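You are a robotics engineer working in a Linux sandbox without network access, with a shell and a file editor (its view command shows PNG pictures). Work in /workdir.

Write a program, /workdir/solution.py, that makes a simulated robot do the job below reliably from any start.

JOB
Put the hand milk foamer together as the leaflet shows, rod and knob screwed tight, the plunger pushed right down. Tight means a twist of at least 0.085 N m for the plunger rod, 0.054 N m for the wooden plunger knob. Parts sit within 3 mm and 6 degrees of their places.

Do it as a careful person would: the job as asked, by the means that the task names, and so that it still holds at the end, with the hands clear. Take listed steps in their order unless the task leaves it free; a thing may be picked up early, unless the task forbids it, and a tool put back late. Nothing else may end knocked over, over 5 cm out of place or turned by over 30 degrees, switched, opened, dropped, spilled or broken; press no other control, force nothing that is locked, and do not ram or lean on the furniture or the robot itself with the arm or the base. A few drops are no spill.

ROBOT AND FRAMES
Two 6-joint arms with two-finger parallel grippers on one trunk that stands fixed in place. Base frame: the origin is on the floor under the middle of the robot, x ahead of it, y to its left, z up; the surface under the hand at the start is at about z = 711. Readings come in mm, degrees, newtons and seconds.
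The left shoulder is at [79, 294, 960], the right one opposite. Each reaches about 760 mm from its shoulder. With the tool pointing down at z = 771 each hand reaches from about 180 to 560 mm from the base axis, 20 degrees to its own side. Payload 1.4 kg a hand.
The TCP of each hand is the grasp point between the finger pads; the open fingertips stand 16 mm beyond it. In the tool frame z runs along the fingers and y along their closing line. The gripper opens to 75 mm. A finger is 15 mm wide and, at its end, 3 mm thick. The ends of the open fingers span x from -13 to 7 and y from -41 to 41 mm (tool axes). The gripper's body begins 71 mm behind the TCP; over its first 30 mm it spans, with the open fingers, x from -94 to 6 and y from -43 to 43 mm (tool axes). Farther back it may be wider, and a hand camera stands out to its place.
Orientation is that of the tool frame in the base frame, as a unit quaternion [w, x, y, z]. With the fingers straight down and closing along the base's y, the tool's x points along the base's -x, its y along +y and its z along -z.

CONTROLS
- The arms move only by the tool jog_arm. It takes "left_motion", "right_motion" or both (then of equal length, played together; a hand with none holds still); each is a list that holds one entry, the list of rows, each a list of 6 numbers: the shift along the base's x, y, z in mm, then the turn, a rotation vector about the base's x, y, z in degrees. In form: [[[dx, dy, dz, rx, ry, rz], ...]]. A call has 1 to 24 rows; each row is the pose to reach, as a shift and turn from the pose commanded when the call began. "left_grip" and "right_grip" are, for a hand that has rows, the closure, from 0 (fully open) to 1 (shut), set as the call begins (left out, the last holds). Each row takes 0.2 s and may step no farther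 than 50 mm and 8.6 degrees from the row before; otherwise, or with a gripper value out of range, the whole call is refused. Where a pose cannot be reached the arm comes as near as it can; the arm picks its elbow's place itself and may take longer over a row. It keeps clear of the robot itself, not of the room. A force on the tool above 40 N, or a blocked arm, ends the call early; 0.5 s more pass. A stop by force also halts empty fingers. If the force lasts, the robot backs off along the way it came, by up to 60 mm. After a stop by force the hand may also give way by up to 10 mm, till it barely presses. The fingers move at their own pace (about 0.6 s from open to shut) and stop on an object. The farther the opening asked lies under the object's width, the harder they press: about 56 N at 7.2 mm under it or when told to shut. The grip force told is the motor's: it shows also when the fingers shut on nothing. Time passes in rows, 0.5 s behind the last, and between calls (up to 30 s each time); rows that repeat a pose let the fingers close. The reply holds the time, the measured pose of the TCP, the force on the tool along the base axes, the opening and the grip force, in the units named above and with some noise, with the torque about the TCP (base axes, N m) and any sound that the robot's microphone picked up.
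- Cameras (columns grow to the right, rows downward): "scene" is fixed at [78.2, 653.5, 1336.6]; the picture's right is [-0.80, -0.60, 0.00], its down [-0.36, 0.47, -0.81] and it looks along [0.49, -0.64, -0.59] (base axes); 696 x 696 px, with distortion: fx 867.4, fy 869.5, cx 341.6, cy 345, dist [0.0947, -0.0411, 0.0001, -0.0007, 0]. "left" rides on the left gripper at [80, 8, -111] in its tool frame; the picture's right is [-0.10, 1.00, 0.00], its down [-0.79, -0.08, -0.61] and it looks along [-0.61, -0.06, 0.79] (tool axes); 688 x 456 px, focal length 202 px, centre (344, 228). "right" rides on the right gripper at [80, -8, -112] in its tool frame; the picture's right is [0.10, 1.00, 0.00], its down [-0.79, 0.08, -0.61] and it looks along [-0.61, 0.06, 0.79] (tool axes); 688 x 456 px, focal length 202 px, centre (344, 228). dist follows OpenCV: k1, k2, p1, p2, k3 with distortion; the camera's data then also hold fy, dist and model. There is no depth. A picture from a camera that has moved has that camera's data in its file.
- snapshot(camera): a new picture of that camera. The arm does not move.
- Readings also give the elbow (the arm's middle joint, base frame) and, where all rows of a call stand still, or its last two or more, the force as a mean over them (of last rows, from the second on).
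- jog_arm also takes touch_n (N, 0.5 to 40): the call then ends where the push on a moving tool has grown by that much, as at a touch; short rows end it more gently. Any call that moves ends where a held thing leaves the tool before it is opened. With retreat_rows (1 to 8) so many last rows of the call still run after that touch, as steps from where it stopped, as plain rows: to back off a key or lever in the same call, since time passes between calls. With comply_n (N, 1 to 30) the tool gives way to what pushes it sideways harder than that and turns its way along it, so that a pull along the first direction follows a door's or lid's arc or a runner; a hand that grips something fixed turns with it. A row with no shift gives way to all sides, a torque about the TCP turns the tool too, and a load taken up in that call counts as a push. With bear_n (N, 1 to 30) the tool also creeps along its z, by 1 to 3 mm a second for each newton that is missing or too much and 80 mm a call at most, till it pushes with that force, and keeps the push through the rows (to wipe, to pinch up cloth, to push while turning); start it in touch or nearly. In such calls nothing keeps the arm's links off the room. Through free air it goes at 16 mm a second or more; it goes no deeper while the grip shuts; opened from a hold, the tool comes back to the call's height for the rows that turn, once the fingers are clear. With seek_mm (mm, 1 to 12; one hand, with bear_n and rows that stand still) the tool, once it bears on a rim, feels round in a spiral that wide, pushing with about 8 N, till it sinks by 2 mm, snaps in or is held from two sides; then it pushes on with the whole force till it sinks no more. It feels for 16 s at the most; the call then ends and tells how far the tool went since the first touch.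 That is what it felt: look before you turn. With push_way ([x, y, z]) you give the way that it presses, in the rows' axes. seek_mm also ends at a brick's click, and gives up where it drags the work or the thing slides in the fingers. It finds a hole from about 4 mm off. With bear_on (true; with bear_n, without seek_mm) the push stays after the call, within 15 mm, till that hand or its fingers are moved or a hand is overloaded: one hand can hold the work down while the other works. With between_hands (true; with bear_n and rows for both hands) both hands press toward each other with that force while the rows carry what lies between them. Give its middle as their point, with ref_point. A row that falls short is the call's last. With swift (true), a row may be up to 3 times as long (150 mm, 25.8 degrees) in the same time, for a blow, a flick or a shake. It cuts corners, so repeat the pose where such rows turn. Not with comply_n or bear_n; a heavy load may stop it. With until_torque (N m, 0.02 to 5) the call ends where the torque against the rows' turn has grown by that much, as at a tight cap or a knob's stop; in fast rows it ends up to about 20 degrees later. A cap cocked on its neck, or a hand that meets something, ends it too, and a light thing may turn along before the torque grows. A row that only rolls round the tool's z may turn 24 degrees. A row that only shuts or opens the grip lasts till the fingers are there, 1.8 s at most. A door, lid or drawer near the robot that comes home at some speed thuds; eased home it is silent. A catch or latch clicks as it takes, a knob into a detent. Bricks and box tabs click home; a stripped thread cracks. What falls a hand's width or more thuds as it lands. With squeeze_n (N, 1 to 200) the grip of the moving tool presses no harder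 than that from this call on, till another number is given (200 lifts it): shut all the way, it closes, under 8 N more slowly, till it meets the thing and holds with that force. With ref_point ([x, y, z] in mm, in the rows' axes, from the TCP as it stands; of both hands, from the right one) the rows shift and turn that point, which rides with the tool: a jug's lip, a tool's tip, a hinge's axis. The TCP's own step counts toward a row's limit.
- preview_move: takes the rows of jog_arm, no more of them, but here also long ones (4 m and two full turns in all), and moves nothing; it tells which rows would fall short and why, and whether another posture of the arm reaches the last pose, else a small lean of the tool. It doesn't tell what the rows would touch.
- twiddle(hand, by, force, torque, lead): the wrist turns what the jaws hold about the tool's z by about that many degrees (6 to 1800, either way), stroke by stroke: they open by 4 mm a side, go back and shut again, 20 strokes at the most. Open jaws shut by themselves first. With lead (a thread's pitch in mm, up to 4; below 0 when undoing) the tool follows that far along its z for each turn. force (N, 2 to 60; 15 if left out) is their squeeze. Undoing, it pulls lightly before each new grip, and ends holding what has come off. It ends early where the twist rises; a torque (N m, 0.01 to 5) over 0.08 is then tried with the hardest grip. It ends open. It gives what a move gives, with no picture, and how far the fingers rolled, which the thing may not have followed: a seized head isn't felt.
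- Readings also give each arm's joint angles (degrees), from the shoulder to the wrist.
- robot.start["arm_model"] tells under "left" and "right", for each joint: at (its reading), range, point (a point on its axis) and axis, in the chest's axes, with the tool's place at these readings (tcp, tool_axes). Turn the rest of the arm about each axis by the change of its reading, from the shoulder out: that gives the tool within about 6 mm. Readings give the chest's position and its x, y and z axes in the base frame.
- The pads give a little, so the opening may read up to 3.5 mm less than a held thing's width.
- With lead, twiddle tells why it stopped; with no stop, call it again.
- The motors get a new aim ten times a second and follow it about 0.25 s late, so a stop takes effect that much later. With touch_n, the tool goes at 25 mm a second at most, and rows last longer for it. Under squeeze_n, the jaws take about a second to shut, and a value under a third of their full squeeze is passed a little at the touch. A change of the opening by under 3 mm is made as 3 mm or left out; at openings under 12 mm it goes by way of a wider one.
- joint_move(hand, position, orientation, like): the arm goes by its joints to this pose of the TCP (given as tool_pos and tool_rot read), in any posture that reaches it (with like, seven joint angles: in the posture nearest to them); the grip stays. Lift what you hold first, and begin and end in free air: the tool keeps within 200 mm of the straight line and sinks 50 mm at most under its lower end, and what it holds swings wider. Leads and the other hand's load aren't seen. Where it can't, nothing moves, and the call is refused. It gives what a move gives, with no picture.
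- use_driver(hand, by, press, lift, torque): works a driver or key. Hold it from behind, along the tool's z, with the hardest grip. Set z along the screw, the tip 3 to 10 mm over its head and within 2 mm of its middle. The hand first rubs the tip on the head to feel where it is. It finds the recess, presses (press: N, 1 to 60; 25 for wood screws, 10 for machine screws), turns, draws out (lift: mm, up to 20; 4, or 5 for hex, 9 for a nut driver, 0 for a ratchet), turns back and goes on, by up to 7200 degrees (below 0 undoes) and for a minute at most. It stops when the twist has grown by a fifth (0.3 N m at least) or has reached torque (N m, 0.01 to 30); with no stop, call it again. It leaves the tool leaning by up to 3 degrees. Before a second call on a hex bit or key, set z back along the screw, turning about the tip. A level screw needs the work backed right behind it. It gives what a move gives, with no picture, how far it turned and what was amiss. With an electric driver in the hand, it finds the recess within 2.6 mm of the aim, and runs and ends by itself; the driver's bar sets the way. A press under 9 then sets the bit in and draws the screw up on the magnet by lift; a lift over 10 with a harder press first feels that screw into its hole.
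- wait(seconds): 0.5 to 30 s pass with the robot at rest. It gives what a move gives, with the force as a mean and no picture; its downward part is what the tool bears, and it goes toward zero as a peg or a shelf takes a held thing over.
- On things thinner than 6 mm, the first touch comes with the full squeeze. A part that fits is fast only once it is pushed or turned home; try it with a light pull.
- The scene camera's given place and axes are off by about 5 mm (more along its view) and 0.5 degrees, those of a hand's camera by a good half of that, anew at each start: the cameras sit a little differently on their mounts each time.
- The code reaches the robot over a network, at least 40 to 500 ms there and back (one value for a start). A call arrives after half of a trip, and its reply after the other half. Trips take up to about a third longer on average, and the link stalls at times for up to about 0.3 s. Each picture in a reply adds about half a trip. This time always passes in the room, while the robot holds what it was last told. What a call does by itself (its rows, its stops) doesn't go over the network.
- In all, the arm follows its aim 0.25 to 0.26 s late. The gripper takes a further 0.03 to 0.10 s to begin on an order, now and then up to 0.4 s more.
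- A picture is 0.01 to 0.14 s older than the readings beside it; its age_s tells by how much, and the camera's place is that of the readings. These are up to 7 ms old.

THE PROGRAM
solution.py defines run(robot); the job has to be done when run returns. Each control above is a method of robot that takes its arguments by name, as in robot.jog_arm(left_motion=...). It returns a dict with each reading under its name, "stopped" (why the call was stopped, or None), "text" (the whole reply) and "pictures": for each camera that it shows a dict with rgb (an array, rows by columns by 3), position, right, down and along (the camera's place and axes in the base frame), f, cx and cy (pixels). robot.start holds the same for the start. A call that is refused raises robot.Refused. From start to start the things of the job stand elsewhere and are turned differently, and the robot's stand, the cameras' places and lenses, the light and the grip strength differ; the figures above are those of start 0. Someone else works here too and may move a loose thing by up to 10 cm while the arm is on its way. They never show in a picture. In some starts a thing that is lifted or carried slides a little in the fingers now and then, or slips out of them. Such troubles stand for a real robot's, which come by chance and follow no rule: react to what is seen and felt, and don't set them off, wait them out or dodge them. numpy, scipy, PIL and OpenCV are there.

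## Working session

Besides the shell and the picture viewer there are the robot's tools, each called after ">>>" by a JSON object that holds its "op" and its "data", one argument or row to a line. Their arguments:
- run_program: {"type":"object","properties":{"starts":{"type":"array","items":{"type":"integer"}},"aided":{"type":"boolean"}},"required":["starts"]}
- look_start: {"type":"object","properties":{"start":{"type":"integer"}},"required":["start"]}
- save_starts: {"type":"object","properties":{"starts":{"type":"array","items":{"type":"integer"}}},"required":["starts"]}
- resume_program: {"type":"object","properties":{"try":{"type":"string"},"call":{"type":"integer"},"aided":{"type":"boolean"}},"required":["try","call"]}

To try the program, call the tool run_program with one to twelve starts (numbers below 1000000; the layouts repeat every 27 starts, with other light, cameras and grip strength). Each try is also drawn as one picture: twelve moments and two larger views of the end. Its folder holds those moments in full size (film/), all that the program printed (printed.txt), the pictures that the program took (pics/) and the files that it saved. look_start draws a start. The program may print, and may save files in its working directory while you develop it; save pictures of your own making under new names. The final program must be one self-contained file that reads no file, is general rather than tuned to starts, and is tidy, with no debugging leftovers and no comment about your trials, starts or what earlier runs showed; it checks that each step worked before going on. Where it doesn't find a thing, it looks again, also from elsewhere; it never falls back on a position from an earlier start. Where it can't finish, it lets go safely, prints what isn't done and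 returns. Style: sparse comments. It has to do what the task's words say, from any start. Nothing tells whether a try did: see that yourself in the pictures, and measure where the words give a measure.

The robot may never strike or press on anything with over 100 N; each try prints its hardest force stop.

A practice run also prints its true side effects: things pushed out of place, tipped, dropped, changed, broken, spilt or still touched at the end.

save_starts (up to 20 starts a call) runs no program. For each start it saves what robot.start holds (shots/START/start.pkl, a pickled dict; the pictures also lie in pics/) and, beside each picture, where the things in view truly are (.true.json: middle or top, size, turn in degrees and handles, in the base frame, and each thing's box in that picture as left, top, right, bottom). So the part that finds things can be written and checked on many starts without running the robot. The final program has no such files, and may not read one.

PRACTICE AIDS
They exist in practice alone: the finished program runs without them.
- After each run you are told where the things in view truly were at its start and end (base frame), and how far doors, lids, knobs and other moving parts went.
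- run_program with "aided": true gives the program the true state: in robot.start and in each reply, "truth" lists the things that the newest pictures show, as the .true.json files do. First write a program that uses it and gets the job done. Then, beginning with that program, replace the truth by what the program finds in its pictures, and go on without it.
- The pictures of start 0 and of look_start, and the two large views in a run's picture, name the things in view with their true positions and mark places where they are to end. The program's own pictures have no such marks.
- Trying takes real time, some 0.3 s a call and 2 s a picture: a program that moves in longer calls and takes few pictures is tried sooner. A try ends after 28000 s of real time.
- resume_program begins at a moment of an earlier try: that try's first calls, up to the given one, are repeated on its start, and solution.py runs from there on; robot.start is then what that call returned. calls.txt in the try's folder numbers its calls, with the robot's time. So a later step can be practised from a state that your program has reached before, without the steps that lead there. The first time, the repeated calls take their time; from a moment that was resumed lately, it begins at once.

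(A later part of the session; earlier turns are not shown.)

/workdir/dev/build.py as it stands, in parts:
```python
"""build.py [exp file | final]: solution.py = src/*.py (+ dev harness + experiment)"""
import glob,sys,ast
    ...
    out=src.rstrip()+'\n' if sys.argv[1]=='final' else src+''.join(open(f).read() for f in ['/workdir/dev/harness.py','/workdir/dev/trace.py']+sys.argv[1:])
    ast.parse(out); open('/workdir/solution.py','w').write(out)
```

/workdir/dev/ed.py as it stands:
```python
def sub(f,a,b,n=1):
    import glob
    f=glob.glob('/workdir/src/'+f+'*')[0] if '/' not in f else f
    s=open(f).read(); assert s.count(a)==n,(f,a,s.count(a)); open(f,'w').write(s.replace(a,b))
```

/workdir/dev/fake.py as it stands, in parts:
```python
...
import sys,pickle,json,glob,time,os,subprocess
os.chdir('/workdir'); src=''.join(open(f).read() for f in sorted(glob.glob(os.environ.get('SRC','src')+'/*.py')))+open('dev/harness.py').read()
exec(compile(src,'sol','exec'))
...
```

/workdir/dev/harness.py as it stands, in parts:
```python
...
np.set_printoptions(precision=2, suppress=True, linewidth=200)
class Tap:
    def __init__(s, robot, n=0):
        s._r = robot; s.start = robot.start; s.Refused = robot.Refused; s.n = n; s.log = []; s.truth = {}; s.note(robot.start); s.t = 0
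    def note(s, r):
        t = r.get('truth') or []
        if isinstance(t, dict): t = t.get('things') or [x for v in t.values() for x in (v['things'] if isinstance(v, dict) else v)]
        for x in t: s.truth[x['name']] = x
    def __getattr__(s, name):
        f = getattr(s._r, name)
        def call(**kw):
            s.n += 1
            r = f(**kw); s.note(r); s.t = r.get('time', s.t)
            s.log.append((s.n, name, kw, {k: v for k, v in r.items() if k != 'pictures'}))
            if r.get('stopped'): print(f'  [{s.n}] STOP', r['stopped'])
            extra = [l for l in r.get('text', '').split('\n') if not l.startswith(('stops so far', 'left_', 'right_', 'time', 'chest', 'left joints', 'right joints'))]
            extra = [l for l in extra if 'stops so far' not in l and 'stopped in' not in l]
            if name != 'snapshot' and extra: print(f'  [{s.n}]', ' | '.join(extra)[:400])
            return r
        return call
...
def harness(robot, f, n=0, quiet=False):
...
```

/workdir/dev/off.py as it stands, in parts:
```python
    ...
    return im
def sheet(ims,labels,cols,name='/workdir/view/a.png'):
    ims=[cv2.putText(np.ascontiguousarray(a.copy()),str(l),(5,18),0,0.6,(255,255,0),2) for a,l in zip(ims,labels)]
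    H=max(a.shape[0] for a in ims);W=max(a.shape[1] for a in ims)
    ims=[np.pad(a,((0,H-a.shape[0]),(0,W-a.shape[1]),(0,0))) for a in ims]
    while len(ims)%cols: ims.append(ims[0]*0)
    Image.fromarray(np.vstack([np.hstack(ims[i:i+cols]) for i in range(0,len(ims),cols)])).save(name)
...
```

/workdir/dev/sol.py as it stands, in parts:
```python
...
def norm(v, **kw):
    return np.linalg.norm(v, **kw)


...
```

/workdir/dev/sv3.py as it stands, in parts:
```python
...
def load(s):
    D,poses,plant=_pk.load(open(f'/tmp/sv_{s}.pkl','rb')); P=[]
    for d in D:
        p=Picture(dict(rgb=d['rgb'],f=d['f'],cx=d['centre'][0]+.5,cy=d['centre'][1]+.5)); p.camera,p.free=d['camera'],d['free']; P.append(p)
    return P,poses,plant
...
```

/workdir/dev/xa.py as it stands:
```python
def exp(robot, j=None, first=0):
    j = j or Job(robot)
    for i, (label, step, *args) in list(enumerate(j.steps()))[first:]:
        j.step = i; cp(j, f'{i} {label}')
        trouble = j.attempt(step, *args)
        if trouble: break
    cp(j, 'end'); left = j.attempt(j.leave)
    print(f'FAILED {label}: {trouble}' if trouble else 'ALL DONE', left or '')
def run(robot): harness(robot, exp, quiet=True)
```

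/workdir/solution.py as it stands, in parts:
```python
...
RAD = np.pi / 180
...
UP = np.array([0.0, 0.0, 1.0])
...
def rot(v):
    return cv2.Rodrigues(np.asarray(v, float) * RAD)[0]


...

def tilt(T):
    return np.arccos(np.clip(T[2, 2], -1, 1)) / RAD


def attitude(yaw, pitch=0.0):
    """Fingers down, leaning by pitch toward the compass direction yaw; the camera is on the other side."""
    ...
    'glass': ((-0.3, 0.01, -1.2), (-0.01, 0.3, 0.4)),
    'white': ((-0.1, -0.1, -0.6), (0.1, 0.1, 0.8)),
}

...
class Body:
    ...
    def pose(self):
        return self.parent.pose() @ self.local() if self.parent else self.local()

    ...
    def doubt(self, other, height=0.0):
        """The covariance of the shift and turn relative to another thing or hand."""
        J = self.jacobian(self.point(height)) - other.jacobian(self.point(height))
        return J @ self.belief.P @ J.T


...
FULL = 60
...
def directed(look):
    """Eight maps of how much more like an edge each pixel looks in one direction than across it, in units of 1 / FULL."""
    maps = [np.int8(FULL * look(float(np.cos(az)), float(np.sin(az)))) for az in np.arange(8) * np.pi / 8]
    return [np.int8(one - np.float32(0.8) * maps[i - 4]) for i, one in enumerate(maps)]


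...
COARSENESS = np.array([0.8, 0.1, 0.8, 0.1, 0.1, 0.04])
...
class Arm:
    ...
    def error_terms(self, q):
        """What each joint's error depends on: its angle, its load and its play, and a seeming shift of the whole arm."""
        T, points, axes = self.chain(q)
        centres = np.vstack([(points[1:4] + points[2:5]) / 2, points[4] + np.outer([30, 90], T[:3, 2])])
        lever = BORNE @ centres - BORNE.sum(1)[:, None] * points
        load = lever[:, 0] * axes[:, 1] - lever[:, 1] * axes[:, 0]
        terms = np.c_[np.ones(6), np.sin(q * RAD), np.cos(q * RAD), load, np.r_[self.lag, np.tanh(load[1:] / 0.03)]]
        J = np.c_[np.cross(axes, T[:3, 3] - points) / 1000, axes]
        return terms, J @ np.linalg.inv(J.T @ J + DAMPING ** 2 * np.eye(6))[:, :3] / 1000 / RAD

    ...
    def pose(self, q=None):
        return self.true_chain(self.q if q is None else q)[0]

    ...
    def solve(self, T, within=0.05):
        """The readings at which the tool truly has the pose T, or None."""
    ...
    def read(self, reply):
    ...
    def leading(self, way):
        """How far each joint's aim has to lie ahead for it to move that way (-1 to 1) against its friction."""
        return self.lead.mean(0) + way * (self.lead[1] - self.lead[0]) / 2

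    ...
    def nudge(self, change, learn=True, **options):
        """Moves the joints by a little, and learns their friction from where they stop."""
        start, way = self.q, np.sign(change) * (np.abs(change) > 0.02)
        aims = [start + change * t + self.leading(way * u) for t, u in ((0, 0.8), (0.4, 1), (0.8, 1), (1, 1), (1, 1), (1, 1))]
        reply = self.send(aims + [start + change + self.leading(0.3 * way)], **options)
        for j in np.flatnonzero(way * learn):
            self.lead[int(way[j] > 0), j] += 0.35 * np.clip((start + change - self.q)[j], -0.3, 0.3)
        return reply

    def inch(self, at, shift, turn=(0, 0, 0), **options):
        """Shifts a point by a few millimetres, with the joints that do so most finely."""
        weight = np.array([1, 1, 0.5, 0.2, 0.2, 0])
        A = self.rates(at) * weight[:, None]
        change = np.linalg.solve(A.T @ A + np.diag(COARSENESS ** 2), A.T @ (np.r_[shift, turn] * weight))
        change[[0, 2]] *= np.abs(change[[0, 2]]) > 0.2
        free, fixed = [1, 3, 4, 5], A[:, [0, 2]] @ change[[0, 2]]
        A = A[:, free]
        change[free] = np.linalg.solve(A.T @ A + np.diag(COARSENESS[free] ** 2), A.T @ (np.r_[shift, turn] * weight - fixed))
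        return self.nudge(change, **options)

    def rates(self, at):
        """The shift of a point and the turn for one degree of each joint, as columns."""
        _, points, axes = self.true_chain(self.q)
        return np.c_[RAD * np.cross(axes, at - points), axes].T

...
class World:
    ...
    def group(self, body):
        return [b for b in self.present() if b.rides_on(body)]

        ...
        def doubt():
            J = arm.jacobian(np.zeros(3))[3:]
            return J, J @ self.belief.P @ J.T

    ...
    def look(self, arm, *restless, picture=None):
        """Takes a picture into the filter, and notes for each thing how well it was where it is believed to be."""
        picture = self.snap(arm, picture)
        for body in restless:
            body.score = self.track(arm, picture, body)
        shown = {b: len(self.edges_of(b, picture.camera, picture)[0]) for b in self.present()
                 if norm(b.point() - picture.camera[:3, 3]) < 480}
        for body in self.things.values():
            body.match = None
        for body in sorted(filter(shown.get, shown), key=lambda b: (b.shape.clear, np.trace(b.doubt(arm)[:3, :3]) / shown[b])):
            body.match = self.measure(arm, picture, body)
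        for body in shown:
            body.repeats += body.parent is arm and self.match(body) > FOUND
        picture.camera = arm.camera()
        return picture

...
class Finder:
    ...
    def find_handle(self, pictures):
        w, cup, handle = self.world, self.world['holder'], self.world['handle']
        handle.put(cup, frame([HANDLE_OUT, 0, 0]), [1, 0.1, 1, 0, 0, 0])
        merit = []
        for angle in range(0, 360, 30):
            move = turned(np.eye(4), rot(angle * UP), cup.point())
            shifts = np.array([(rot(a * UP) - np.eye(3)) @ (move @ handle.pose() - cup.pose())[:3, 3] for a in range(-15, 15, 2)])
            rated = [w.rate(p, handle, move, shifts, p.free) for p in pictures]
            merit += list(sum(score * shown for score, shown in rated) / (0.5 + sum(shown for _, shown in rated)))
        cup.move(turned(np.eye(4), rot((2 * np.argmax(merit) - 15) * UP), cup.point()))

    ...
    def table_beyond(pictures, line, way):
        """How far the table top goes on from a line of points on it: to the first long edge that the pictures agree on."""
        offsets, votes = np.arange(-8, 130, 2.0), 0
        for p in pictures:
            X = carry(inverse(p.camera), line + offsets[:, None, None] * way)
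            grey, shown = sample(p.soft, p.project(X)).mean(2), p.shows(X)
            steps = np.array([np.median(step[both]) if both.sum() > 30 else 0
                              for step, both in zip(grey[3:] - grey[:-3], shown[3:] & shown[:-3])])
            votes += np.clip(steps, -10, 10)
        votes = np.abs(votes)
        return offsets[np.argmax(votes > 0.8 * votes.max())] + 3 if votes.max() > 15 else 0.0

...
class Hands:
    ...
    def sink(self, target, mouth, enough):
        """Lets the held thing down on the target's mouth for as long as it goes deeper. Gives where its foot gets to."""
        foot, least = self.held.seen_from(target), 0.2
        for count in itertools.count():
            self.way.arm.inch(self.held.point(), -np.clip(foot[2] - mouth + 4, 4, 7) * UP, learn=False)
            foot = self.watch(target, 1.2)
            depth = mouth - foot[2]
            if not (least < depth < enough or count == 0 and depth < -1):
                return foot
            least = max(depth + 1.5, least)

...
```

```bash
cd /workdir; cat > /tmp/e.py <<'E'
exec(open('dev/ed.py').read())
sub('a_', """def tilt(T):
    return np.arccos(np.clip(T[2, 2], -1, 1)) / RAD


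""", "")
sub('a_', """    'white': ((-0.1, -0.1, -0.6), (0.1, 0.1, 0.8)),
""", "")
sub('b_', '''    """Eight maps of how much more like an edge each pixel looks in one direction than across it, in units of 1 / FULL."""''',
 '''    """Eight maps, up to FULL, of how much more like an edge each pixel looks in one direction than across it."""''')
sub('c_', '''        """What each joint's error depends on: its angle, its load and its play, and a seeming shift of the whole arm."""''',
 '''        """What each joint's error depends on: its angle, load and play, and a seeming shift of the whole arm."""''')
sub('c_', """        aims = [start + change * t + self.leading(way * u) for t, u in ((0, 0.8), (0.4, 1), (0.8, 1), (1, 1), (1, 1), (1, 1))]
""", """        aims = [start + change * t + self.leading(way * (1 if t else 0.8)) for t in (0, 0.4, 0.8, 1, 1, 1)]
""")
sub('c_', """        weight = np.array([1, 1, 0.5, 0.2, 0.2, 0])
        A = self.rates(at) * weight[:, None]
        change = np.linalg.solve(A.T @ A + np.diag(COARSENESS ** 2), A.T @ (np.r_[shift, turn] * weight))
""", """        weight = np.array([1, 1, 0.5, 0.2, 0.2, 0])
        A, wanted = self.rates(at) * weight[:, None], np.r_[shift, turn] * weight
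        change = np.linalg.solve(A.T @ A + np.diag(COARSENESS ** 2), A.T @ wanted)
""")
sub('c_', "A.T @ (np.r_[shift, turn] * weight - fixed))", "A.T @ (wanted - fixed))")
sub('d_', """        for body in sorted(filter(shown.get, shown), key=lambda b: (b.shape.clear, np.trace(b.doubt(arm)[:3, :3]) / shown[b])):
""", """        order = {b: (b.shape.clear, np.trace(b.doubt(arm)[:3, :3]) / count) for b, count in shown.items() if count}
        for body in sorted(order, key=order.get):
""")
sub('e_', """            shifts = np.array([(rot(a * UP) - np.eye(3)) @ (move @ handle.pose() - cup.pose())[:3, 3] for a in range(-15, 15, 2)])
""", """            out = (move @ handle.pose() - cup.pose())[:3, 3]
            shifts = np.array([rot(a * UP) @ out - out for a in range(-15, 15, 2)])
""")
sub('e_', '''        """How far the table top goes on from a line of points on it: to the first long edge that the pictures agree on."""''',
 '''        """How far the table top goes on from a line of points on it: to the first long edge in the pictures."""''')
sub('f_', '''        """Lets the held thing down on the target's mouth for as long as it goes deeper. Gives where its foot gets to."""''',
 '''        """Lets the held thing down on the target's mouth while it goes deeper. Gives where its foot gets to."""''')
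import glob
for f in sorted(glob.glob('src/*.py')):
    s=open(f).read().strip('\n')+'\n'
    open(f,'w').write(s if 'a_geo' in f else '\n\n'+s)
h=open('dev/harness.py').read()
if 'def tilt' not in h: open('dev/harness.py','w').write(h.replace('class Tap:','def tilt(T): return np.arccos(np.clip(T[2, 2], -1, 1)) / RAD\nclass Tap:'))
E
python3 /tmp/e.py; cat dev/build.py; python3 dev/build.py final; awk 'length>120{print FILENAME": "FNR": "length}' src/*.py; python3 - <<'E'
import re
s=open('/workdir/solution.py').read()
for m in re.finditer(r'\n{4,}|[^\n]\n{1,2}# -----',s): print('blank',s[:m.start()].count('\n'),repr(m.group()))
E
python3 dev/fake.py 23 | cut -c1-200; cat dev/replay.py | head -30
```

```text
"""build.py [exp file | final]: solution.py = src/*.py (+ dev harness + experiment)"""
import glob,sys,ast
src=''.join(open(f).read() for f in sorted(glob.glob('/workdir/src/*.py')))
open('/workdir/dev/sol.py','w').write(src)
if len(sys.argv)>1:
    out=src.rstrip()+'\n' if sys.argv[1]=='final' else src+''.join(open(f).read() for f in ['/workdir/dev/harness.py','/workdir/dev/trace.py']+sys.argv[1:])
    ast.parse(out); open('/workdir/solution.py','w').write(out)
23 holH:R45/27 >(437,-309) bea:L30/32 >(418,-131) bea:R0/35 bla:L0/31 spa:L15/34 red:L15/28 rod:L30/32 ~l210p0 ~l60p20 pla:R45/29 lid:L0/37 >(418,173) lid:R30/30 kno:R15/34 ~r210p0 [4661.    0. 3026. 
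"""replay.py run:start [last call] [prof]: runs the present sources against the recorded replies, as long as the kinds of call agree"""
import sys,resource,cProfile,pstats
exec(open('/workdir/dev/off.py').read().split("\nif __na"+"me__")[0]); exec(open('/workdir/dev/trace.py').read()); exec(open('/workdir/dev/xa.py').read())
cp=lambda *a:None
r=sys.argv[1]; first,last=([0]+[int(v) for v in sys.argv[2].split('-')])[-2:]; log=_pk.load(open(rundir(r)+'/log.pkl','rb'))[0]
files={s:sorted(glob.glob(f'{rundir(r)}/pics/*_{s}.png'),key=lambda f:int(os.path.basename(f).split('_')[0]))[1:] for s in ('left','right')}
class End(BaseException): pass
class R:
    Refused=KeyboardInterrupt; i=0
    start={} if first else _pk.load(open('/workdir/shots/%s/start.pkl'%r.split(':')[1],'rb'))
    def nxt(s,name):
        if s.i>=min(last,len(log)) or log[s.i][1]!=name: print('end at',s.i); raise End
        s.i+=1; return dict(log[s.i-1][3])
    def jog_arm(s,**k): return s.nxt('jog_arm')
    def snapshot(s,camera):
        rep=s.nxt('snapshot'); f=files[camera].pop(0)[:-4]; d=json.load(open(f+'.json')); d['rgb']=np.array(Image.open(f+'.png').convert('RGB')); rep['pictures']={camera:d}; return rep
def main():
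    try:
        if not first: return exp(Tap(R()))
        rb=R(); n=max(k for k in (int(os.path.basename(f)[2:-4]) for f in glob.glob(rundir(r)+'/cp*.pkl')) if k<=first)
        tap=Tap(rb,n); rb.i=n
        for e in log[:n]:
            tap.note(e[3])
            if e[1]=='snapshot': files[e[2]['camera']].pop(0)
        j=load_state(f'{rundir(r)}/cp{n}.pkl',tap); exp(tap,j,j.step)
    except End: pass
t0=_tm.process_time()
if len(sys.argv)>3: cProfile.run('main()','/tmp/prof'); pstats.Stats('/tmp/prof').sort_stats('cumtime').print_stats(45)
else: main()
print('cpu %.0f s, peak %d MB'%(_tm.process_time()-t0,resource.getrusage(resource.RUSAGE_SELF).ru_maxrss/1024))
```

```bash
cd /workdir; python3 dev/replay.py 37:183 94-130 2>&1 | tail -12 | cut -c1-150; python3 dev/replay.py 33:3 45 2>&1 | tail -5 | cut -c1-150; cp -r src src_r38; python3 dev/build.py final; free -g | head -2; nproc
```

```text
[94] took black disc bla r0 w 50.9 tilt0 m94 s52 @(399,-131,757)
[97] brought (394,15,766) tilt1 m87 s48 @(394,16,765)t1
[105]  w0.5 bla b(0.3,0.4,39.8) t(1,0,39) m85,82 s39 @(389,17,711)
[109]  w1.2 bla b(0.4,0.6,36.6) t(1,0,36) m89,84 s38 @(389,17,711)
[111]  w1.2 bla b(0.5,0.7,36.9) t(1,1,36) m85,80 s38 @(390,17,711)
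[113]  w0.7 bla b(0.4,0.6,39.7) t(1,1,39) m84,81 s39 @(390,17,711)
end at 117
cpu 7 s, peak 125 MB
[30] took beaker bea l15 w 59.1 tilt1 m69 s44 @(544,262,727)t1
[32] brought (495,172,766) tilt1 m73 s39 @(496,171,765)t1
[43]  w0.5 bea b(-3.6,0.9,40.7) t(-5,1,40) m75,69 s25 @(502,170,711)
end at 45
cpu 27 s, peak 256 MB
               total        used        free      shared  buff/cache   available
Mem:               3           0           3           0           0           3
2
```

>>> {"op": "run_program", "data": {
  "starts": [190,192,194,195,197,201,205,207,212],
  "aided": false
}}

```text
start 190: the program ran to its end; ended at 1710 s after 807 calls; force stops 0; side effects: none; picture: runs/038_start190/film.png
truly, at the start (base frame, mm): copper beaker holder middle [614.0, 17.0, 758.0], turned 145.0 degrees; foamer beaker middle [614.0, 177.0, 768.0], turned -34.0 degrees; plunger foot plate middle [496.0, 32.0, 729.0], turned 47.0 degrees; black mesh disc middle [504.0, -105.0, 735.0], turned -95.0 degrees; blue spacer middle [483.0, 118.0, 716.0], turned -5.0 degrees; red mesh disc middle [495.0, -197.0, 735.0], turned -95.0 degrees; copper foamer lid middle [510.0, 221.0, 724.0], turned -148.0 degrees; plunger rod middle [618.0, -87.0, 783.0], turned -79.0 degrees; wooden plunger knob middle [512.0, -292.0, 723.0], turned -7.0 degrees; disc rest middle [499.0, -151.0, 726.0], turned -95.0 degrees; rod stand middle [618.0, -87.0, 722.0], turned -79.0 degrees
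truly, at the end (base frame, mm): copper beaker holder middle [471.0, -385.0, 758.0], turned 82.0 degrees; foamer beaker middle [467.0, -403.0, 774.0], turned -133.0 degrees; red mesh disc middle [467.0, -403.0, 747.0], turned 34.0 degrees; copper foamer lid middle [467.0, -403.0, 836.0], turned 128.0 degrees; plunger rod middle [466.0, -403.0, 816.0], turned 1.0 degrees; wooden plunger knob middle [466.0, -403.0, 887.0], turned 37.0 degrees; disc rest middle [499.0, -152.0, 726.0], turned -95.0 degrees; pebble middle [624.0, -242.0, 798.0], turned 42.0 degrees; pebble middle [638.0, -260.0, 797.0], turned -70.0 degrees; pebble middle [624.0, -219.0, 798.0], turned -61.0 degrees; pebble middle [660.0, -268.0, 797.0], turned -75.0 degrees; bamboo plant middle [680.0, -237.0, 1018.0], turned -80.0 degrees; pebble middle [638.0, -200.0, 797.0], turned -4.0 degrees; pebble middle [682.0, -260.0, 798.0], turned -47.0 degrees; pebble middle [660.0, -193.0, 798.0], turned -12.0 degrees
Setback: the holder is not where it was
The foamer is put together.

start 192: the program ran to its end; ended at 1582 s after 781 calls; force stops 0; side effects: none; picture: runs/038_start192/film.png
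truly, at the start (base frame, mm): copper beaker holder middle [519.0, 170.0, 758.0], turned 2.0 degrees; foamer beaker middle [549.0, 261.0, 768.0], turned -101.0 degrees; plunger foot plate middle [416.0, 205.0, 729.0], turned 17.0 degrees; black mesh disc middle [430.0, 84.0, 735.0], turned -91.0 degrees; blue spacer middle [518.0, 339.0, 716.0], turned -106.0 degrees; red mesh disc middle [429.0, -8.0, 735.0], turned -91.0 degrees; copper foamer lid middle [453.0, 300.0, 724.0], turned -82.0 degrees; plunger rod middle [553.0, 60.0, 783.0], turned -56.0 degrees; wooden plunger knob middle [440.0, -135.0, 723.0], turned -33.0 degrees; disc rest middle [429.0, 38.0, 726.0], turned -91.0 degrees; rod stand middle [553.0, 60.0, 722.0], turned -56.0 degrees; pebble middle [588.0, -110.0, 797.0], turned -70.0 degrees; pebble middle [574.0, -92.0, 798.0], turned 42.0 degrees; pebble middle [610.0, -118.0, 797.0], turned -75.0 degrees; pebble middle [574.0, -69.0, 798.0], turned -61.0 degrees
truly, at the end (base frame, mm): copper beaker holder middle [518.0, 171.0, 758.0], turned 1.0 degrees; foamer beaker middle [501.0, 171.0, 773.0], turned -116.0 degrees; black mesh disc middle [502.0, 171.0, 732.0], turned -40.0 degrees; red mesh disc middle [502.0, 171.0, 747.0], turned 74.0 degrees; copper foamer lid middle [502.0, 171.0, 836.0], turned -105.0 degrees; plunger rod middle [502.0, 171.0, 816.0], turned 25.0 degrees; wooden plunger knob middle [502.0, 171.0, 887.0], turned 76.0 degrees; pebble middle [588.0, -110.0, 797.0], turned -70.0 degrees; pebble middle [574.0, -92.0, 798.0], turned 42.0 degrees; disc rest middle [428.0, 38.0, 726.0], turned -91.0 degrees; pebble middle [610.0, -118.0, 797.0], turned -75.0 degrees
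Setback: the beaker is not where it was
The foamer is put together.

start 194: the program ran to its end; ended at 1476 s after 723 calls; force stops 0; side effects: none; picture: runs/038_start194/film.png
truly, at the start (base frame, mm): copper beaker holder middle [556.0, 39.0, 758.0], turned 90.0 degrees; foamer beaker middle [601.0, 218.0, 768.0], turned 103.0 degrees; plunger foot plate middle [447.0, 138.0, 729.0], turned 93.0 degrees; black mesh disc middle [445.0, 26.0, 735.0], turned -83.0 degrees; blue spacer middle [534.0, 124.0, 716.0], turned -84.0 degrees; red mesh disc middle [457.0, -65.0, 735.0], turned -83.0 degrees; copper foamer lid middle [477.0, 236.0, 724.0], turned 22.0 degrees; plunger rod middle [581.0, -60.0, 783.0], turned -89.0 degrees; wooden plunger knob middle [422.0, -247.0, 723.0], turned 105.0 degrees; pebble middle [574.0, -169.0, 798.0], turned -61.0 degrees; disc rest middle [451.0, -19.0, 726.0], turned -83.0 degrees; pebble middle [574.0, -192.0, 798.0], turned 42.0 degrees; bamboo plant middle [630.0, -187.0, 1018.0], turned -80.0 degrees; pebble middle [588.0, -210.0, 797.0], turned -70.0 degrees; pebble middle [610.0, -143.0, 798.0], turned -12.0 degrees; pebble middle [610.0, -218.0, 797.0], turned -75.0 degrees
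truly, at the end (base frame, mm): copper beaker holder middle [436.0, -347.0, 758.0], turned 50.0 degrees; foamer beaker middle [424.0, -360.0, 774.0], turned 56.0 degrees; black mesh disc middle [423.0, -360.0, 732.0], turned -50.0 degrees; red mesh disc middle [423.0, -360.0, 747.0], turned -57.0 degrees; copper foamer lid middle [424.0, -359.0, 836.0], turned -52.0 degrees; plunger rod middle [424.0, -360.0, 816.0], turned -123.0 degrees; wooden plunger knob middle [424.0, -360.0, 887.0], turned 92.0 degrees; pebble middle [574.0, -192.0, 798.0], turned 42.0 degrees; pebble middle [588.0, -210.0, 797.0], turned -70.0 degrees; pebble middle [574.0, -169.0, 798.0], turned -61.0 degrees; pebble middle [610.0, -218.0, 797.0], turned -75.0 degrees; bamboo plant middle [630.0, -187.0, 1018.0], turned -80.0 degrees; pebble middle [588.0, -150.0, 797.0], turned -4.0 degrees; pebble middle [632.0, -210.0, 798.0], turned -47.0 degrees; pebble middle [610.0, -143.0, 798.0], turned -12.0 degrees; pebble middle [632.0, -150.0, 798.0], turned -73.0 degrees
Setback: the beaker is not where it was
The foamer is put together.

start 195: the program ran to its end; ended at 1184 s after 776 calls; force stops 0; side effects: none; picture: runs/038_start195/film.png
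truly, at the start (base frame, mm): copper beaker holder middle [602.0, 150.0, 758.0], turned -3.0 degrees; foamer beaker middle [617.0, 248.0, 768.0], turned 63.0 degrees; plunger foot plate middle [493.0, 240.0, 729.0], turned -19.0 degrees; black mesh disc middle [494.0, 83.0, 735.0], turned -91.0 degrees; blue spacer middle [507.0, 176.0, 716.0], turned -126.0 degrees; red mesh disc middle [492.0, -9.0, 735.0], turned -91.0 degrees; copper foamer lid middle [479.0, 364.0, 724.0], turned 165.0 degrees; plunger rod middle [604.0, 65.0, 783.0], turned -110.0 degrees; wooden plunger knob middle [497.0, -192.0, 723.0], turned -112.0 degrees; disc rest middle [493.0, 37.0, 726.0], turned -91.0 degrees; pebble middle [624.0, -69.0, 798.0], turned -61.0 degrees; pebble middle [624.0, -92.0, 798.0], turned 42.0 degrees; pebble middle [638.0, -50.0, 797.0], turned -4.0 degrees; pebble middle [638.0, -110.0, 797.0], turned -70.0 degrees; bamboo plant middle [680.0, -87.0, 1018.0], turned -80.0 degrees; rod stand middle [604.0, 65.0, 722.0], turned -110.0 degrees
truly, at the end (base frame, mm): copper beaker holder middle [480.0, -98.0, 758.0], turned -53.0 degrees; foamer beaker middle [471.0, -85.0, 774.0], turned 21.0 degrees; plunger foot plate middle [590.0, -19.0, 729.0], turned -44.0 degrees; black mesh disc middle [589.0, -19.0, 722.0], turned -43.0 degrees; red mesh disc middle [590.0, -18.0, 737.0], turned -42.0 degrees; copper foamer lid middle [479.0, 364.0, 724.0], turned 165.0 degrees; plunger rod middle [590.0, -19.0, 812.0], turned -106.0 degrees; wooden plunger knob middle [497.0, -192.0, 723.0], turned -112.0 degrees
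Setback: the rod does not go on the plate
Setback: the rod does not go on the plate
Setback: the plate is not where it was
Setback: no hand can get at the rod
Setback: no hand can get at the rod
Setback: no hand can get at the rod
Setback: no hand can get at the rod
Giving up: no hand can get at the rod. Not done: the rod on the stud; screwing the rod tight; the plunger in the beaker; the lid over the rod; the knob on the rod; screwing the knob tight

start 197: the program ran to its end; ended at 1169 s after 609 calls; force stops 0; side effects: none; picture: runs/038_start197/film.png
truly, at the start (base frame, mm): copper beaker holder middle [520.0, 152.0, 758.0], turned -153.0 degrees; foamer beaker middle [501.0, 298.0, 768.0], turned -171.0 degrees; plunger foot plate middle [407.0, 156.0, 729.0], turned -41.0 degrees; black mesh disc middle [383.0, 54.0, 735.0], turned -80.0 degrees; blue spacer middle [469.0, 58.0, 716.0], turned 48.0 degrees; red mesh disc middle [400.0, -37.0, 735.0], turned -80.0 degrees; copper foamer lid middle [391.0, 293.0, 724.0], turned 114.0 degrees; plunger rod middle [475.0, -7.0, 783.0], turned -82.0 degrees; wooden plunger knob middle [386.0, -133.0, 723.0], turned 153.0 degrees; disc rest middle [391.0, 9.0, 726.0], turned -80.0 degrees; pebble middle [524.0, -119.0, 798.0], turned -61.0 degrees; pebble middle [524.0, -142.0, 798.0], turned 42.0 degrees; pebble middle [538.0, -100.0, 797.0], turned -4.0 degrees; bamboo plant middle [580.0, -137.0, 1018.0], turned -80.0 degrees; pebble middle [538.0, -160.0, 797.0], turned -70.0 degrees; rod stand middle [475.0, -7.0, 722.0], turned -82.0 degrees
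truly, at the end (base frame, mm): copper beaker holder middle [411.0, 221.0, 758.0], turned -161.0 degrees; foamer beaker middle [427.0, 227.0, 773.0], turned 156.0 degrees; black mesh disc middle [427.0, 227.0, 732.0], turned 156.0 degrees; red mesh disc middle [427.0, 227.0, 747.0], turned 111.0 degrees; copper foamer lid middle [427.0, 227.0, 836.0], turned 128.0 degrees; plunger rod middle [428.0, 227.0, 816.0], turned 137.0 degrees; wooden plunger knob middle [428.0, 227.0, 887.0], turned -80.0 degrees; pebble middle [538.0, -160.0, 797.0], turned -70.0 degrees; pebble middle [524.0, -142.0, 798.0], turned 42.0 degrees; pebble middle [560.0, -168.0, 797.0], turned -75.0 degrees; pebble middle [524.0, -119.0, 798.0], turned -61.0 degrees; bamboo plant middle [580.0, -137.0, 1018.0], turned -80.0 degrees; pebble middle [582.0, -160.0, 798.0], turned -47.0 degrees; pebble middle [538.0, -100.0, 797.0], turned -4.0 degrees; pebble middle [560.0, -93.0, 798.0], turned -12.0 degrees; pebble middle [596.0, -119.0, 797.0], turned 15.0 degrees
The foamer is put together.

start 201: the program ran to its end; ended at 1195 s after 646 calls; force stops 0; side effects: none; picture: runs/038_start201/film.png
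truly, at the start (base frame, mm): copper beaker holder middle [548.0, 99.0, 758.0], turned 92.0 degrees; foamer beaker middle [518.0, 278.0, 768.0], turned 143.0 degrees; plunger foot plate middle [431.0, 136.0, 729.0], turned 7.0 degrees; black mesh disc middle [421.0, 38.0, 735.0], turned -91.0 degrees; blue spacer middle [371.0, 118.0, 716.0], turned 58.0 degrees; red mesh disc middle [419.0, -54.0, 735.0], turned -91.0 degrees; copper foamer lid middle [420.0, 254.0, 724.0], turned 8.0 degrees; plunger rod middle [497.0, 1.0, 783.0], turned -107.0 degrees; wooden plunger knob middle [411.0, -119.0, 723.0], turned -36.0 degrees; pebble middle [524.0, -142.0, 798.0], turned 42.0 degrees; disc rest middle [420.0, -8.0, 726.0], turned -91.0 degrees; pebble middle [538.0, -100.0, 797.0], turned -4.0 degrees; bamboo plant middle [580.0, -137.0, 1018.0], turned -80.0 degrees; pebble middle [538.0, -160.0, 797.0], turned -70.0 degrees; pebble middle [560.0, -93.0, 798.0], turned -12.0 degrees; pebble middle [560.0, -168.0, 797.0], turned -75.0 degrees
truly, at the end (base frame, mm): copper beaker holder middle [391.0, -224.0, 758.0], turned 35.0 degrees; foamer beaker middle [376.0, -234.0, 774.0], turned 78.0 degrees; black mesh disc middle [376.0, -234.0, 732.0], turned -80.0 degrees; red mesh disc middle [376.0, -235.0, 747.0], turned -88.0 degrees; copper foamer lid middle [375.0, -234.0, 836.0], turned -13.0 degrees; plunger rod middle [376.0, -234.0, 816.0], turned -79.0 degrees; wooden plunger knob middle [376.0, -234.0, 887.0], turned -54.0 degrees; pebble middle [538.0, -160.0, 797.0], turned -70.0 degrees; pebble middle [524.0, -142.0, 798.0], turned 42.0 degrees; pebble middle [560.0, -168.0, 797.0], turned -75.0 degrees; pebble middle [524.0, -119.0, 798.0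], turned -61.0 degrees; bamboo plant middle [580.0, -137.0, 1018.0], turned -80.0 degrees; pebble middle [582.0, -160.0, 798.0], turned -47.0 degrees; pebble middle [538.0, -100.0, 797.0], turned -4.0 degrees; pebble middle [596.0, -142.0, 798.0], turned 54.0 degrees; pebble middle [560.0, -93.0, 798.0], turned -12.0 degrees
The foamer is put together.

start 205: the program ran to its end; ended at 1258 s after 661 calls; force stops 0; side effects: none; picture: runs/038_start205/film.png
truly, at the start (base frame, mm): copper beaker holder middle [531.0, 51.0, 758.0], turned -125.0 degrees; foamer beaker middle [536.0, 227.0, 768.0], turned -63.0 degrees; plunger foot plate middle [417.0, 111.0, 729.0], turned 87.0 degrees; black mesh disc middle [399.0, -74.0, 735.0], turned -84.0 degrees; blue spacer middle [454.0, 164.0, 716.0], turned 105.0 degrees; red mesh disc middle [408.0, -166.0, 735.0], turned -84.0 degrees; copper foamer lid middle [409.0, 242.0, 724.0], turned -9.0 degrees; plunger rod middle [516.0, -57.0, 783.0], turned -77.0 degrees; wooden plunger knob middle [377.0, -270.0, 723.0], turned -25.0 degrees; disc rest middle [404.0, -120.0, 726.0], turned -84.0 degrees; bamboo plant middle [580.0, -187.0, 1018.0], turned -80.0 degrees; pebble middle [560.0, -143.0, 798.0], turned -12.0 degrees; pebble middle [538.0, -210.0, 797.0], turned -70.0 degrees; rod stand middle [516.0, -57.0, 722.0], turned -77.0 degrees; pebble middle [582.0, -150.0, 798.0], turned -73.0 degrees; pebble middle [560.0, -218.0, 797.0], turned -75.0 degrees
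truly, at the end (base frame, mm): copper beaker holder middle [363.0, 22.0, 758.0], turned -132.0 degrees; foamer beaker middle [376.0, 35.0, 773.0], turned -67.0 degrees; red mesh disc middle [376.0, 35.0, 747.0], turned 84.0 degrees; copper foamer lid middle [375.0, 36.0, 836.0], turned -47.0 degrees; plunger rod middle [376.0, 36.0, 816.0], turned 52.0 degrees; wooden plunger knob middle [376.0, 36.0, 887.0], turned 99.0 degrees; pebble middle [524.0, -192.0, 798.0], turned 42.0 degrees; pebble middle [538.0, -210.0, 797.0], turned -70.0 degrees; pebble middle [560.0, -218.0, 797.0], turned -75.0 degrees; pebble middle [524.0, -169.0, 798.0], turned -61.0 degrees; bamboo plant middle [580.0, -187.0, 1018.0], turned -80.0 degrees; disc rest middle [404.0, -120.0, 726.0], turned -84.0 degrees; pebble middle [582.0, -210.0, 798.0], turned -47.0 degrees; pebble middle [538.0, -150.0, 797.0], turned -4.0 degrees; pebble middle [596.0, -192.0, 798.0], turned 54.0 degrees; pebble middle [560.0, -143.0, 798.0], turned -12.0 degrees
The foamer is put together.

start 207: the program ran to its end; ended at 1195 s after 638 calls; force stops 0; side effects: none; picture: runs/038_start207/film.png
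truly, at the start (base frame, mm): copper beaker holder middle [505.0, -57.0, 758.0], turned -79.0 degrees; foamer beaker middle [448.0, 57.0, 768.0], turned -102.0 degrees; plunger foot plate middle [383.0, -73.0, 729.0], turned 72.0 degrees; black mesh disc middle [409.0, -171.0, 735.0], turned -93.0 degrees; blue spacer middle [551.0, -144.0, 716.0], turned -167.0 degrees; red mesh disc middle [404.0, -263.0, 735.0], turned -93.0 degrees; copper foamer lid middle [422.0, 164.0, 724.0], turned -130.0 degrees; plunger rod middle [494.0, -155.0, 783.0], turned -95.0 degrees; wooden plunger knob middle [431.0, -363.0, 723.0], turned 97.0 degrees; pebble middle [524.0, -269.0, 798.0], turned -61.0 degrees; disc rest middle [407.0, -217.0, 726.0], turned -93.0 degrees; pebble middle [524.0, -292.0, 798.0], turned 42.0 degrees; pebble middle [538.0, -250.0, 797.0], turned -4.0 degrees; bamboo plant middle [580.0, -287.0, 1018.0], turned -80.0 degrees; pebble middle [538.0, -310.0, 797.0], turned -70.0 degrees; pebble middle [560.0, -243.0, 798.0], turned -12.0 degrees
truly, at the end (base frame, mm): copper beaker holder middle [370.0, 81.0, 758.0], turned -111.0 degrees; foamer beaker middle [377.0, 98.0, 774.0], turned -112.0 degrees; red mesh disc middle [376.0, 98.0, 747.0], turned -34.0 degrees; copper foamer lid middle [377.0, 99.0, 836.0], turned -94.0 degrees; plunger rod middle [376.0, 99.0, 816.0], turned 20.0 degrees; wooden plunger knob middle [376.0, 99.0, 887.0], turned -119.0 degrees; pebble middle [524.0, -292.0, 798.0], turned 42.0 degrees; pebble middle [538.0, -310.0, 797.0], turned -70.0 degrees; pebble middle [524.0, -269.0, 798.0], turned -61.0 degrees; disc rest middle [406.0, -217.0, 726.0], turned -94.0 degrees; bamboo plant middle [580.0, -287.0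, 1018.0], turned -80.0 degrees; pebble middle [560.0, -318.0, 797.0], turned -75.0 degrees; pebble middle [538.0, -250.0, 797.0], turned -4.0 degrees; pebble middle [582.0, -310.0, 798.0], turned -47.0 degrees; pebble middle [560.0, -243.0, 798.0], turned -12.0 degrees; pebble middle [596.0, -292.0, 798.0], turned 54.0 degrees
The foamer is put together.

start 212: the program ran to its end; ended at 1316 s after 743 calls; force stops 0; side effects: none; picture: runs/038_start212/film.png
truly, at the start (base frame, mm): copper beaker holder middle [555.0, 93.0, 758.0], turned -8.0 degrees; foamer beaker middle [567.0, 197.0, 768.0], turned 21.0 degrees; plunger foot plate middle [460.0, 180.0, 729.0], turned 13.0 degrees; black mesh disc middle [445.0, 55.0, 735.0], turned -86.0 degrees; blue spacer middle [570.0, 283.0, 716.0], turned -100.0 degrees; red mesh disc middle [451.0, -36.0, 735.0], turned -86.0 degrees; copper foamer lid middle [464.0, 284.0, 724.0], turned 158.0 degrees; plunger rod middle [532.0, -9.0, 783.0], turned -89.0 degrees; wooden plunger knob middle [462.0, -194.0, 723.0], turned -41.0 degrees; disc rest middle [448.0, 9.0, 726.0], turned -86.0 degrees; pebble middle [574.0, -142.0, 798.0], turned 42.0 degrees; rod stand middle [532.0, -9.0, 722.0], turned -89.0 degrees; pebble middle [588.0, -160.0, 797.0], turned -70.0 degrees; bamboo plant middle [630.0, -137.0, 1018.0], turned -80.0 degrees; pebble middle [610.0, -93.0, 798.0], turned -12.0 degrees; pebble middle [610.0, -168.0, 797.0], turned -75.0 degrees
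truly, at the end (base frame, mm): copper beaker holder middle [440.0, -324.0, 758.0], turned -57.0 degrees; foamer beaker middle [431.0, -309.0, 774.0], turned -69.0 degrees; red mesh disc middle [430.0, -308.0, 747.0], turned 19.0 degrees; copper foamer lid middle [430.0, -308.0, 836.0], turned 80.0 degrees; plunger rod middle [430.0, -308.0, 816.0], turned -70.0 degrees; wooden plunger knob middle [430.0, -308.0, 887.0], turned 18.0 degrees; pebble middle [610.0, -168.0, 797.0], turned -75.0 degrees; bamboo plant middle [630.0, -137.0, 1018.0], turned -80.0 degrees; pebble middle [632.0, -160.0, 798.0], turned -47.0 degrees
Setback: the holder is not where it was
The foamer is put together.
```

View /workdir/runs/038_start195/film.png

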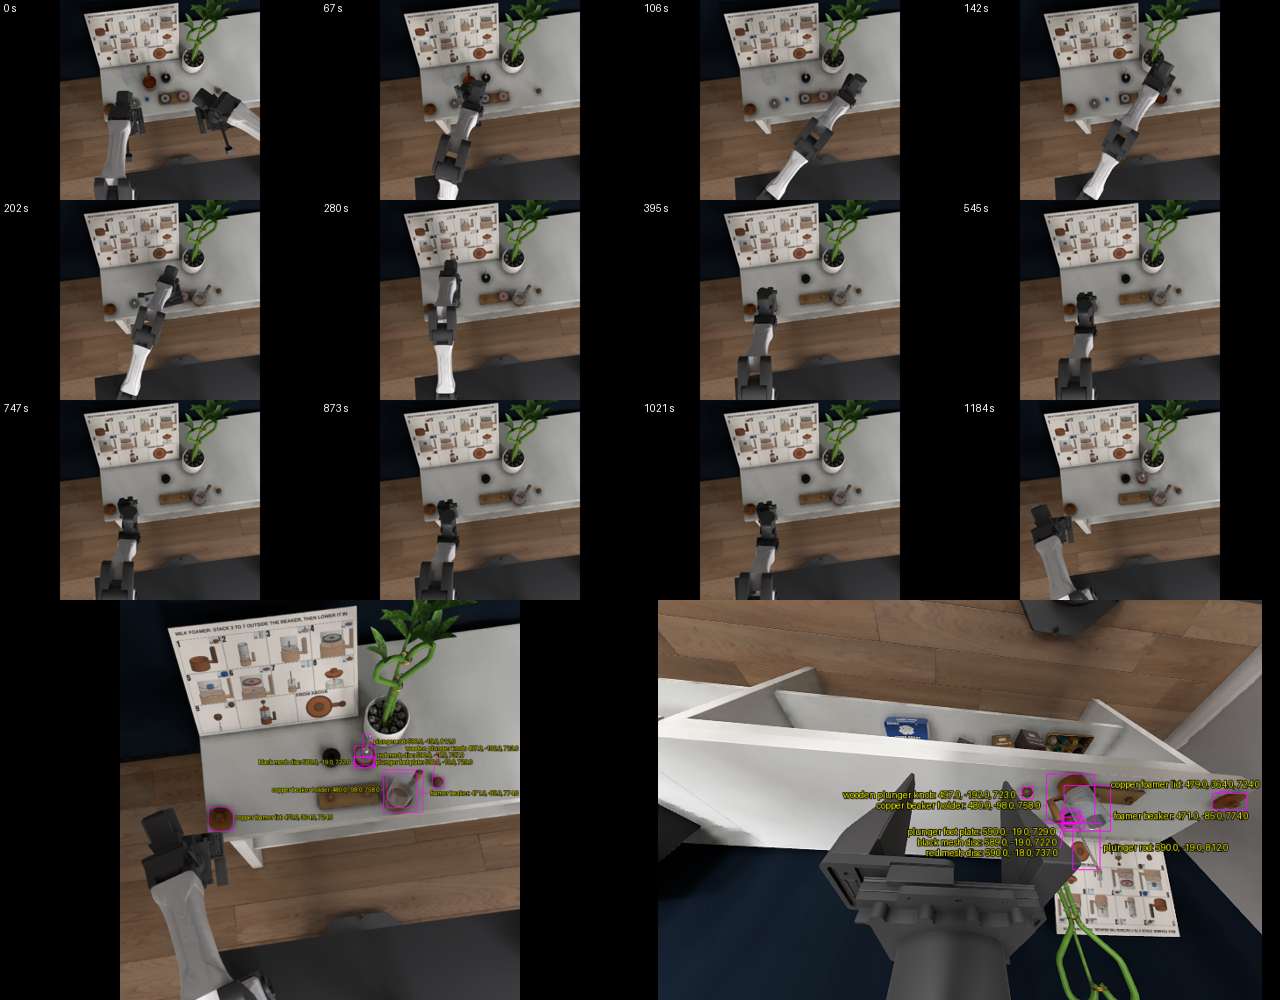

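```bash
cd /workdir; ls runs/038_start195/pics | wc -l; cat runs/038_start195/printed.txt; python3 - <<'E'
import glob,json,os,numpy as np
fs=sorted(glob.glob('/workdir/runs/038_start195/pics/*.json'))
calls=[l.split() for l in open('/workdir/runs/038_start195/calls.txt')]
snaps=[c for c in calls if 'snapshot' in c]
fs=[f for f in fs if not os.path.basename(f).startswith('000')]
print(len(fs),len(snaps))
last=None
for f,c in zip(fs,snaps):
    d=json.load(open(f)); p=np.array(d['position'])
    if last is None or np.linalg.norm(p-last)>20: print(os.path.basename(f)[:-5],c[0],c[1],p.round(),end=' | '); last=p
E
```

```text
562
Setback: the rod does not go on the plate
Setback: the rod does not go on the plate
Setback: the plate is not where it was
Setback: no hand can get at the rod
Setback: no hand can get at the rod
Setback: no hand can get at the rod
Setback: no hand can get at the rod
Giving up: no hand can get at the rod. Not done: the rod on the stud; screwing the rod tight; the plunger in the beaker; the lid over the rod; the knob on the rod; screwing the knob tight
278 278
005_left 4 9.5 [ 286.  269. 1026.] | 008_left 6 13.4 [ 317.  245. 1054.] | 010_left 8 17.4 [ 262.  265. 1018.] | 014_right 11 25.6 [ 286. -269. 1024.] | 017_right 13 29.5 [ 317. -244. 1054.] | 019_right 15 33.5 [ 259. -265. 1018.] | 025_left 19 69.9 [508. 118. 850.] | 028_left 21 72.3 [508. 120. 825.] | 046_left 36 95.6 [396. -47. 826.] | 064_left 51 116.0 [398. -50. 854.] | 068_left 54 124.3 [493. 269. 914.] | 070_left 56 126.5 [493. 270. 887.] | 082_left 66 144.0 [389.  10. 924.] | 104_left 85 174.6 [384.   8. 902.] | 106_left 87 177.6 [384.   9. 878.] | 110_left 90 181.4 [385.  10. 923.] | 114_left 93 194.8 [504. 188. 877.] | 116_left 95 197.1 [503. 189. 848.] | 132_left 109 217.9 [391. 264.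 861.] | 145_left 121 235.6 [390. 266. 840.] | 151_left 126 242.0 [392. 264. 870.] | 155_left 129 251.8 [504. 251. 886.] | 157_left 131 254.2 [503. 253. 856.] | 172_left 145 274.9 [417. 262. 892.] | 185_left 157 291.7 [414. 262. 871.] | 193_left 164 299.9 [410. 262. 899.] | 196_left 167 310.2 [497. 118. 846.] | 199_left 169 312.5 [497. 117. 816.] | 214_left 183 333.5 [364. 268. 829.] | 223_left 192 344.9 [367. 268. 808.] | 226_left 195 348.6 [367. 269. 853.] | 229_left 197 353.9 [482. 130. 897.] | 231_left 199 356.1 [482. 129. 868.] | 240_left 208 369.8 [353. 270. 897.] | 268_left 234 409.0 [332. 279. 898.] | 299_left 263 445.2 [333. 278. 876.] | 497_left 452 712.0 [321. 258. 880.] | 517_left 472 742.1 [325. 261. 860.] | 519_left 474 744.7 [320. 263. 882.] | 523_left 477 749.2 [325. 261. 859.] | 537_left 491 766.2 [318. 261. 882.] | 540_left 494 770.6 [326. 258. 858.] | 563_left 516 804.9 [315. 265. 881.] | 566_left 519 809.5 [322. 264. 858.] | 584_left 536 830.7 [314. 264. 878.] | 587_left 539 835.3 [322. 263. 854.] | 601_left 553 856.1 [315. 268. 877.] | 604_left 556 860.7 [319. 266. 855.] | 617_left 568 875.7 [314. 268. 877.] | 620_left 571 880.4 [319. 266. 855.] | 638_left 589 905.1 [308. 267. 881.] | 641_left 592 909.8 [314. 265. 857.] | 660_left 610 932.8 [311. 267. 877.] | 663_left 613 937.4 [316. 266. 854.] | 679_left 629 958.8 [306. 268. 878.] | 682_left 632 963.4 [312. 266. 852.] | 702_left 651 988.5 [308. 266. 875.] | 705_left 654 993.1 [312. 266. 852.] | 722_left 671 1012.1 [308. 269. 877.] | 725_left 674 1016.9 [312. 266. 855.] | 738_left 686 1030.0 [304. 266. 879.] | 741_left 689 1034.7 [309. 264. 857.] | 760_left 708 1061.5 [304. 266. 876.] | 763_left 711 1066.0 [309. 265. 853.] | 796_left 743 1117.5 [466.  69. 855.] | 815_left 761 1150.6 [369. 279. 884.]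 | 818_left 764 1156.3 [ 299.  267. 1025.] | 820_left 766 1160.2 [ 326.  243. 1054.] | 822_left 768 1164.3 [ 270.  264. 1015.] | 825_right 771 1172.5 [ 286. -266. 1020.] | 827_right 773 1176.3 [ 311. -243. 1047.] | 829_right 775 1180.4 [ 263. -262. 1014.] | 
```

```bash
cd /workdir; cat > dev/crops.py <<'E'
"""crops.py run_dir lo hi step x0 y0 x1 y1 zoom: crops of the hand pictures by call number"""
import glob,os,sys,cv2,numpy as np
d=sys.argv[1]; sel=eval(sys.argv[2]); x0,y0,x1,y1=map(int,sys.argv[3:7]); k=float(sys.argv[7])
fs=[f for f in sorted(glob.glob(f'/workdir/runs/{d}/pics/*.png'),key=lambda f:int(os.path.basename(f).split('_')[0])) if not os.path.basename(f).startswith('000')]
sn=[int(l.split()[0]) for l in open(f'/workdir/runs/{d}/calls.txt') if 'snapshot' in l]
ims=[]
for f,n in zip(fs,sn):
    if n in sel:
        im=cv2.imread(f)[y0:y1,x0:x1][::-1,::-1]; im=np.clip(im*(200/np.percentile(im,90)),0,255).astype(np.uint8)
        im=cv2.resize(im,None,fx=k,fy=k,interpolation=cv2.INTER_CUBIC); cv2.putText(im,str(n),(2,14),0,.5,(0,255,255),1); ims.append(im)
c=max(1,1500//ims[0].shape[1]); ims+=[ims[0]*0]*(-len(ims)%c)
cv2.imwrite('/workdir/view/a.png',np.vstack([np.hstack(ims[i:i+c]) for i in range(0,len(ims),c)])); print(len(ims))
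E
python3 dev/crops.py 038_start195 "range(208,300)" 290 70 400 230 1.5
```

```text
36
```

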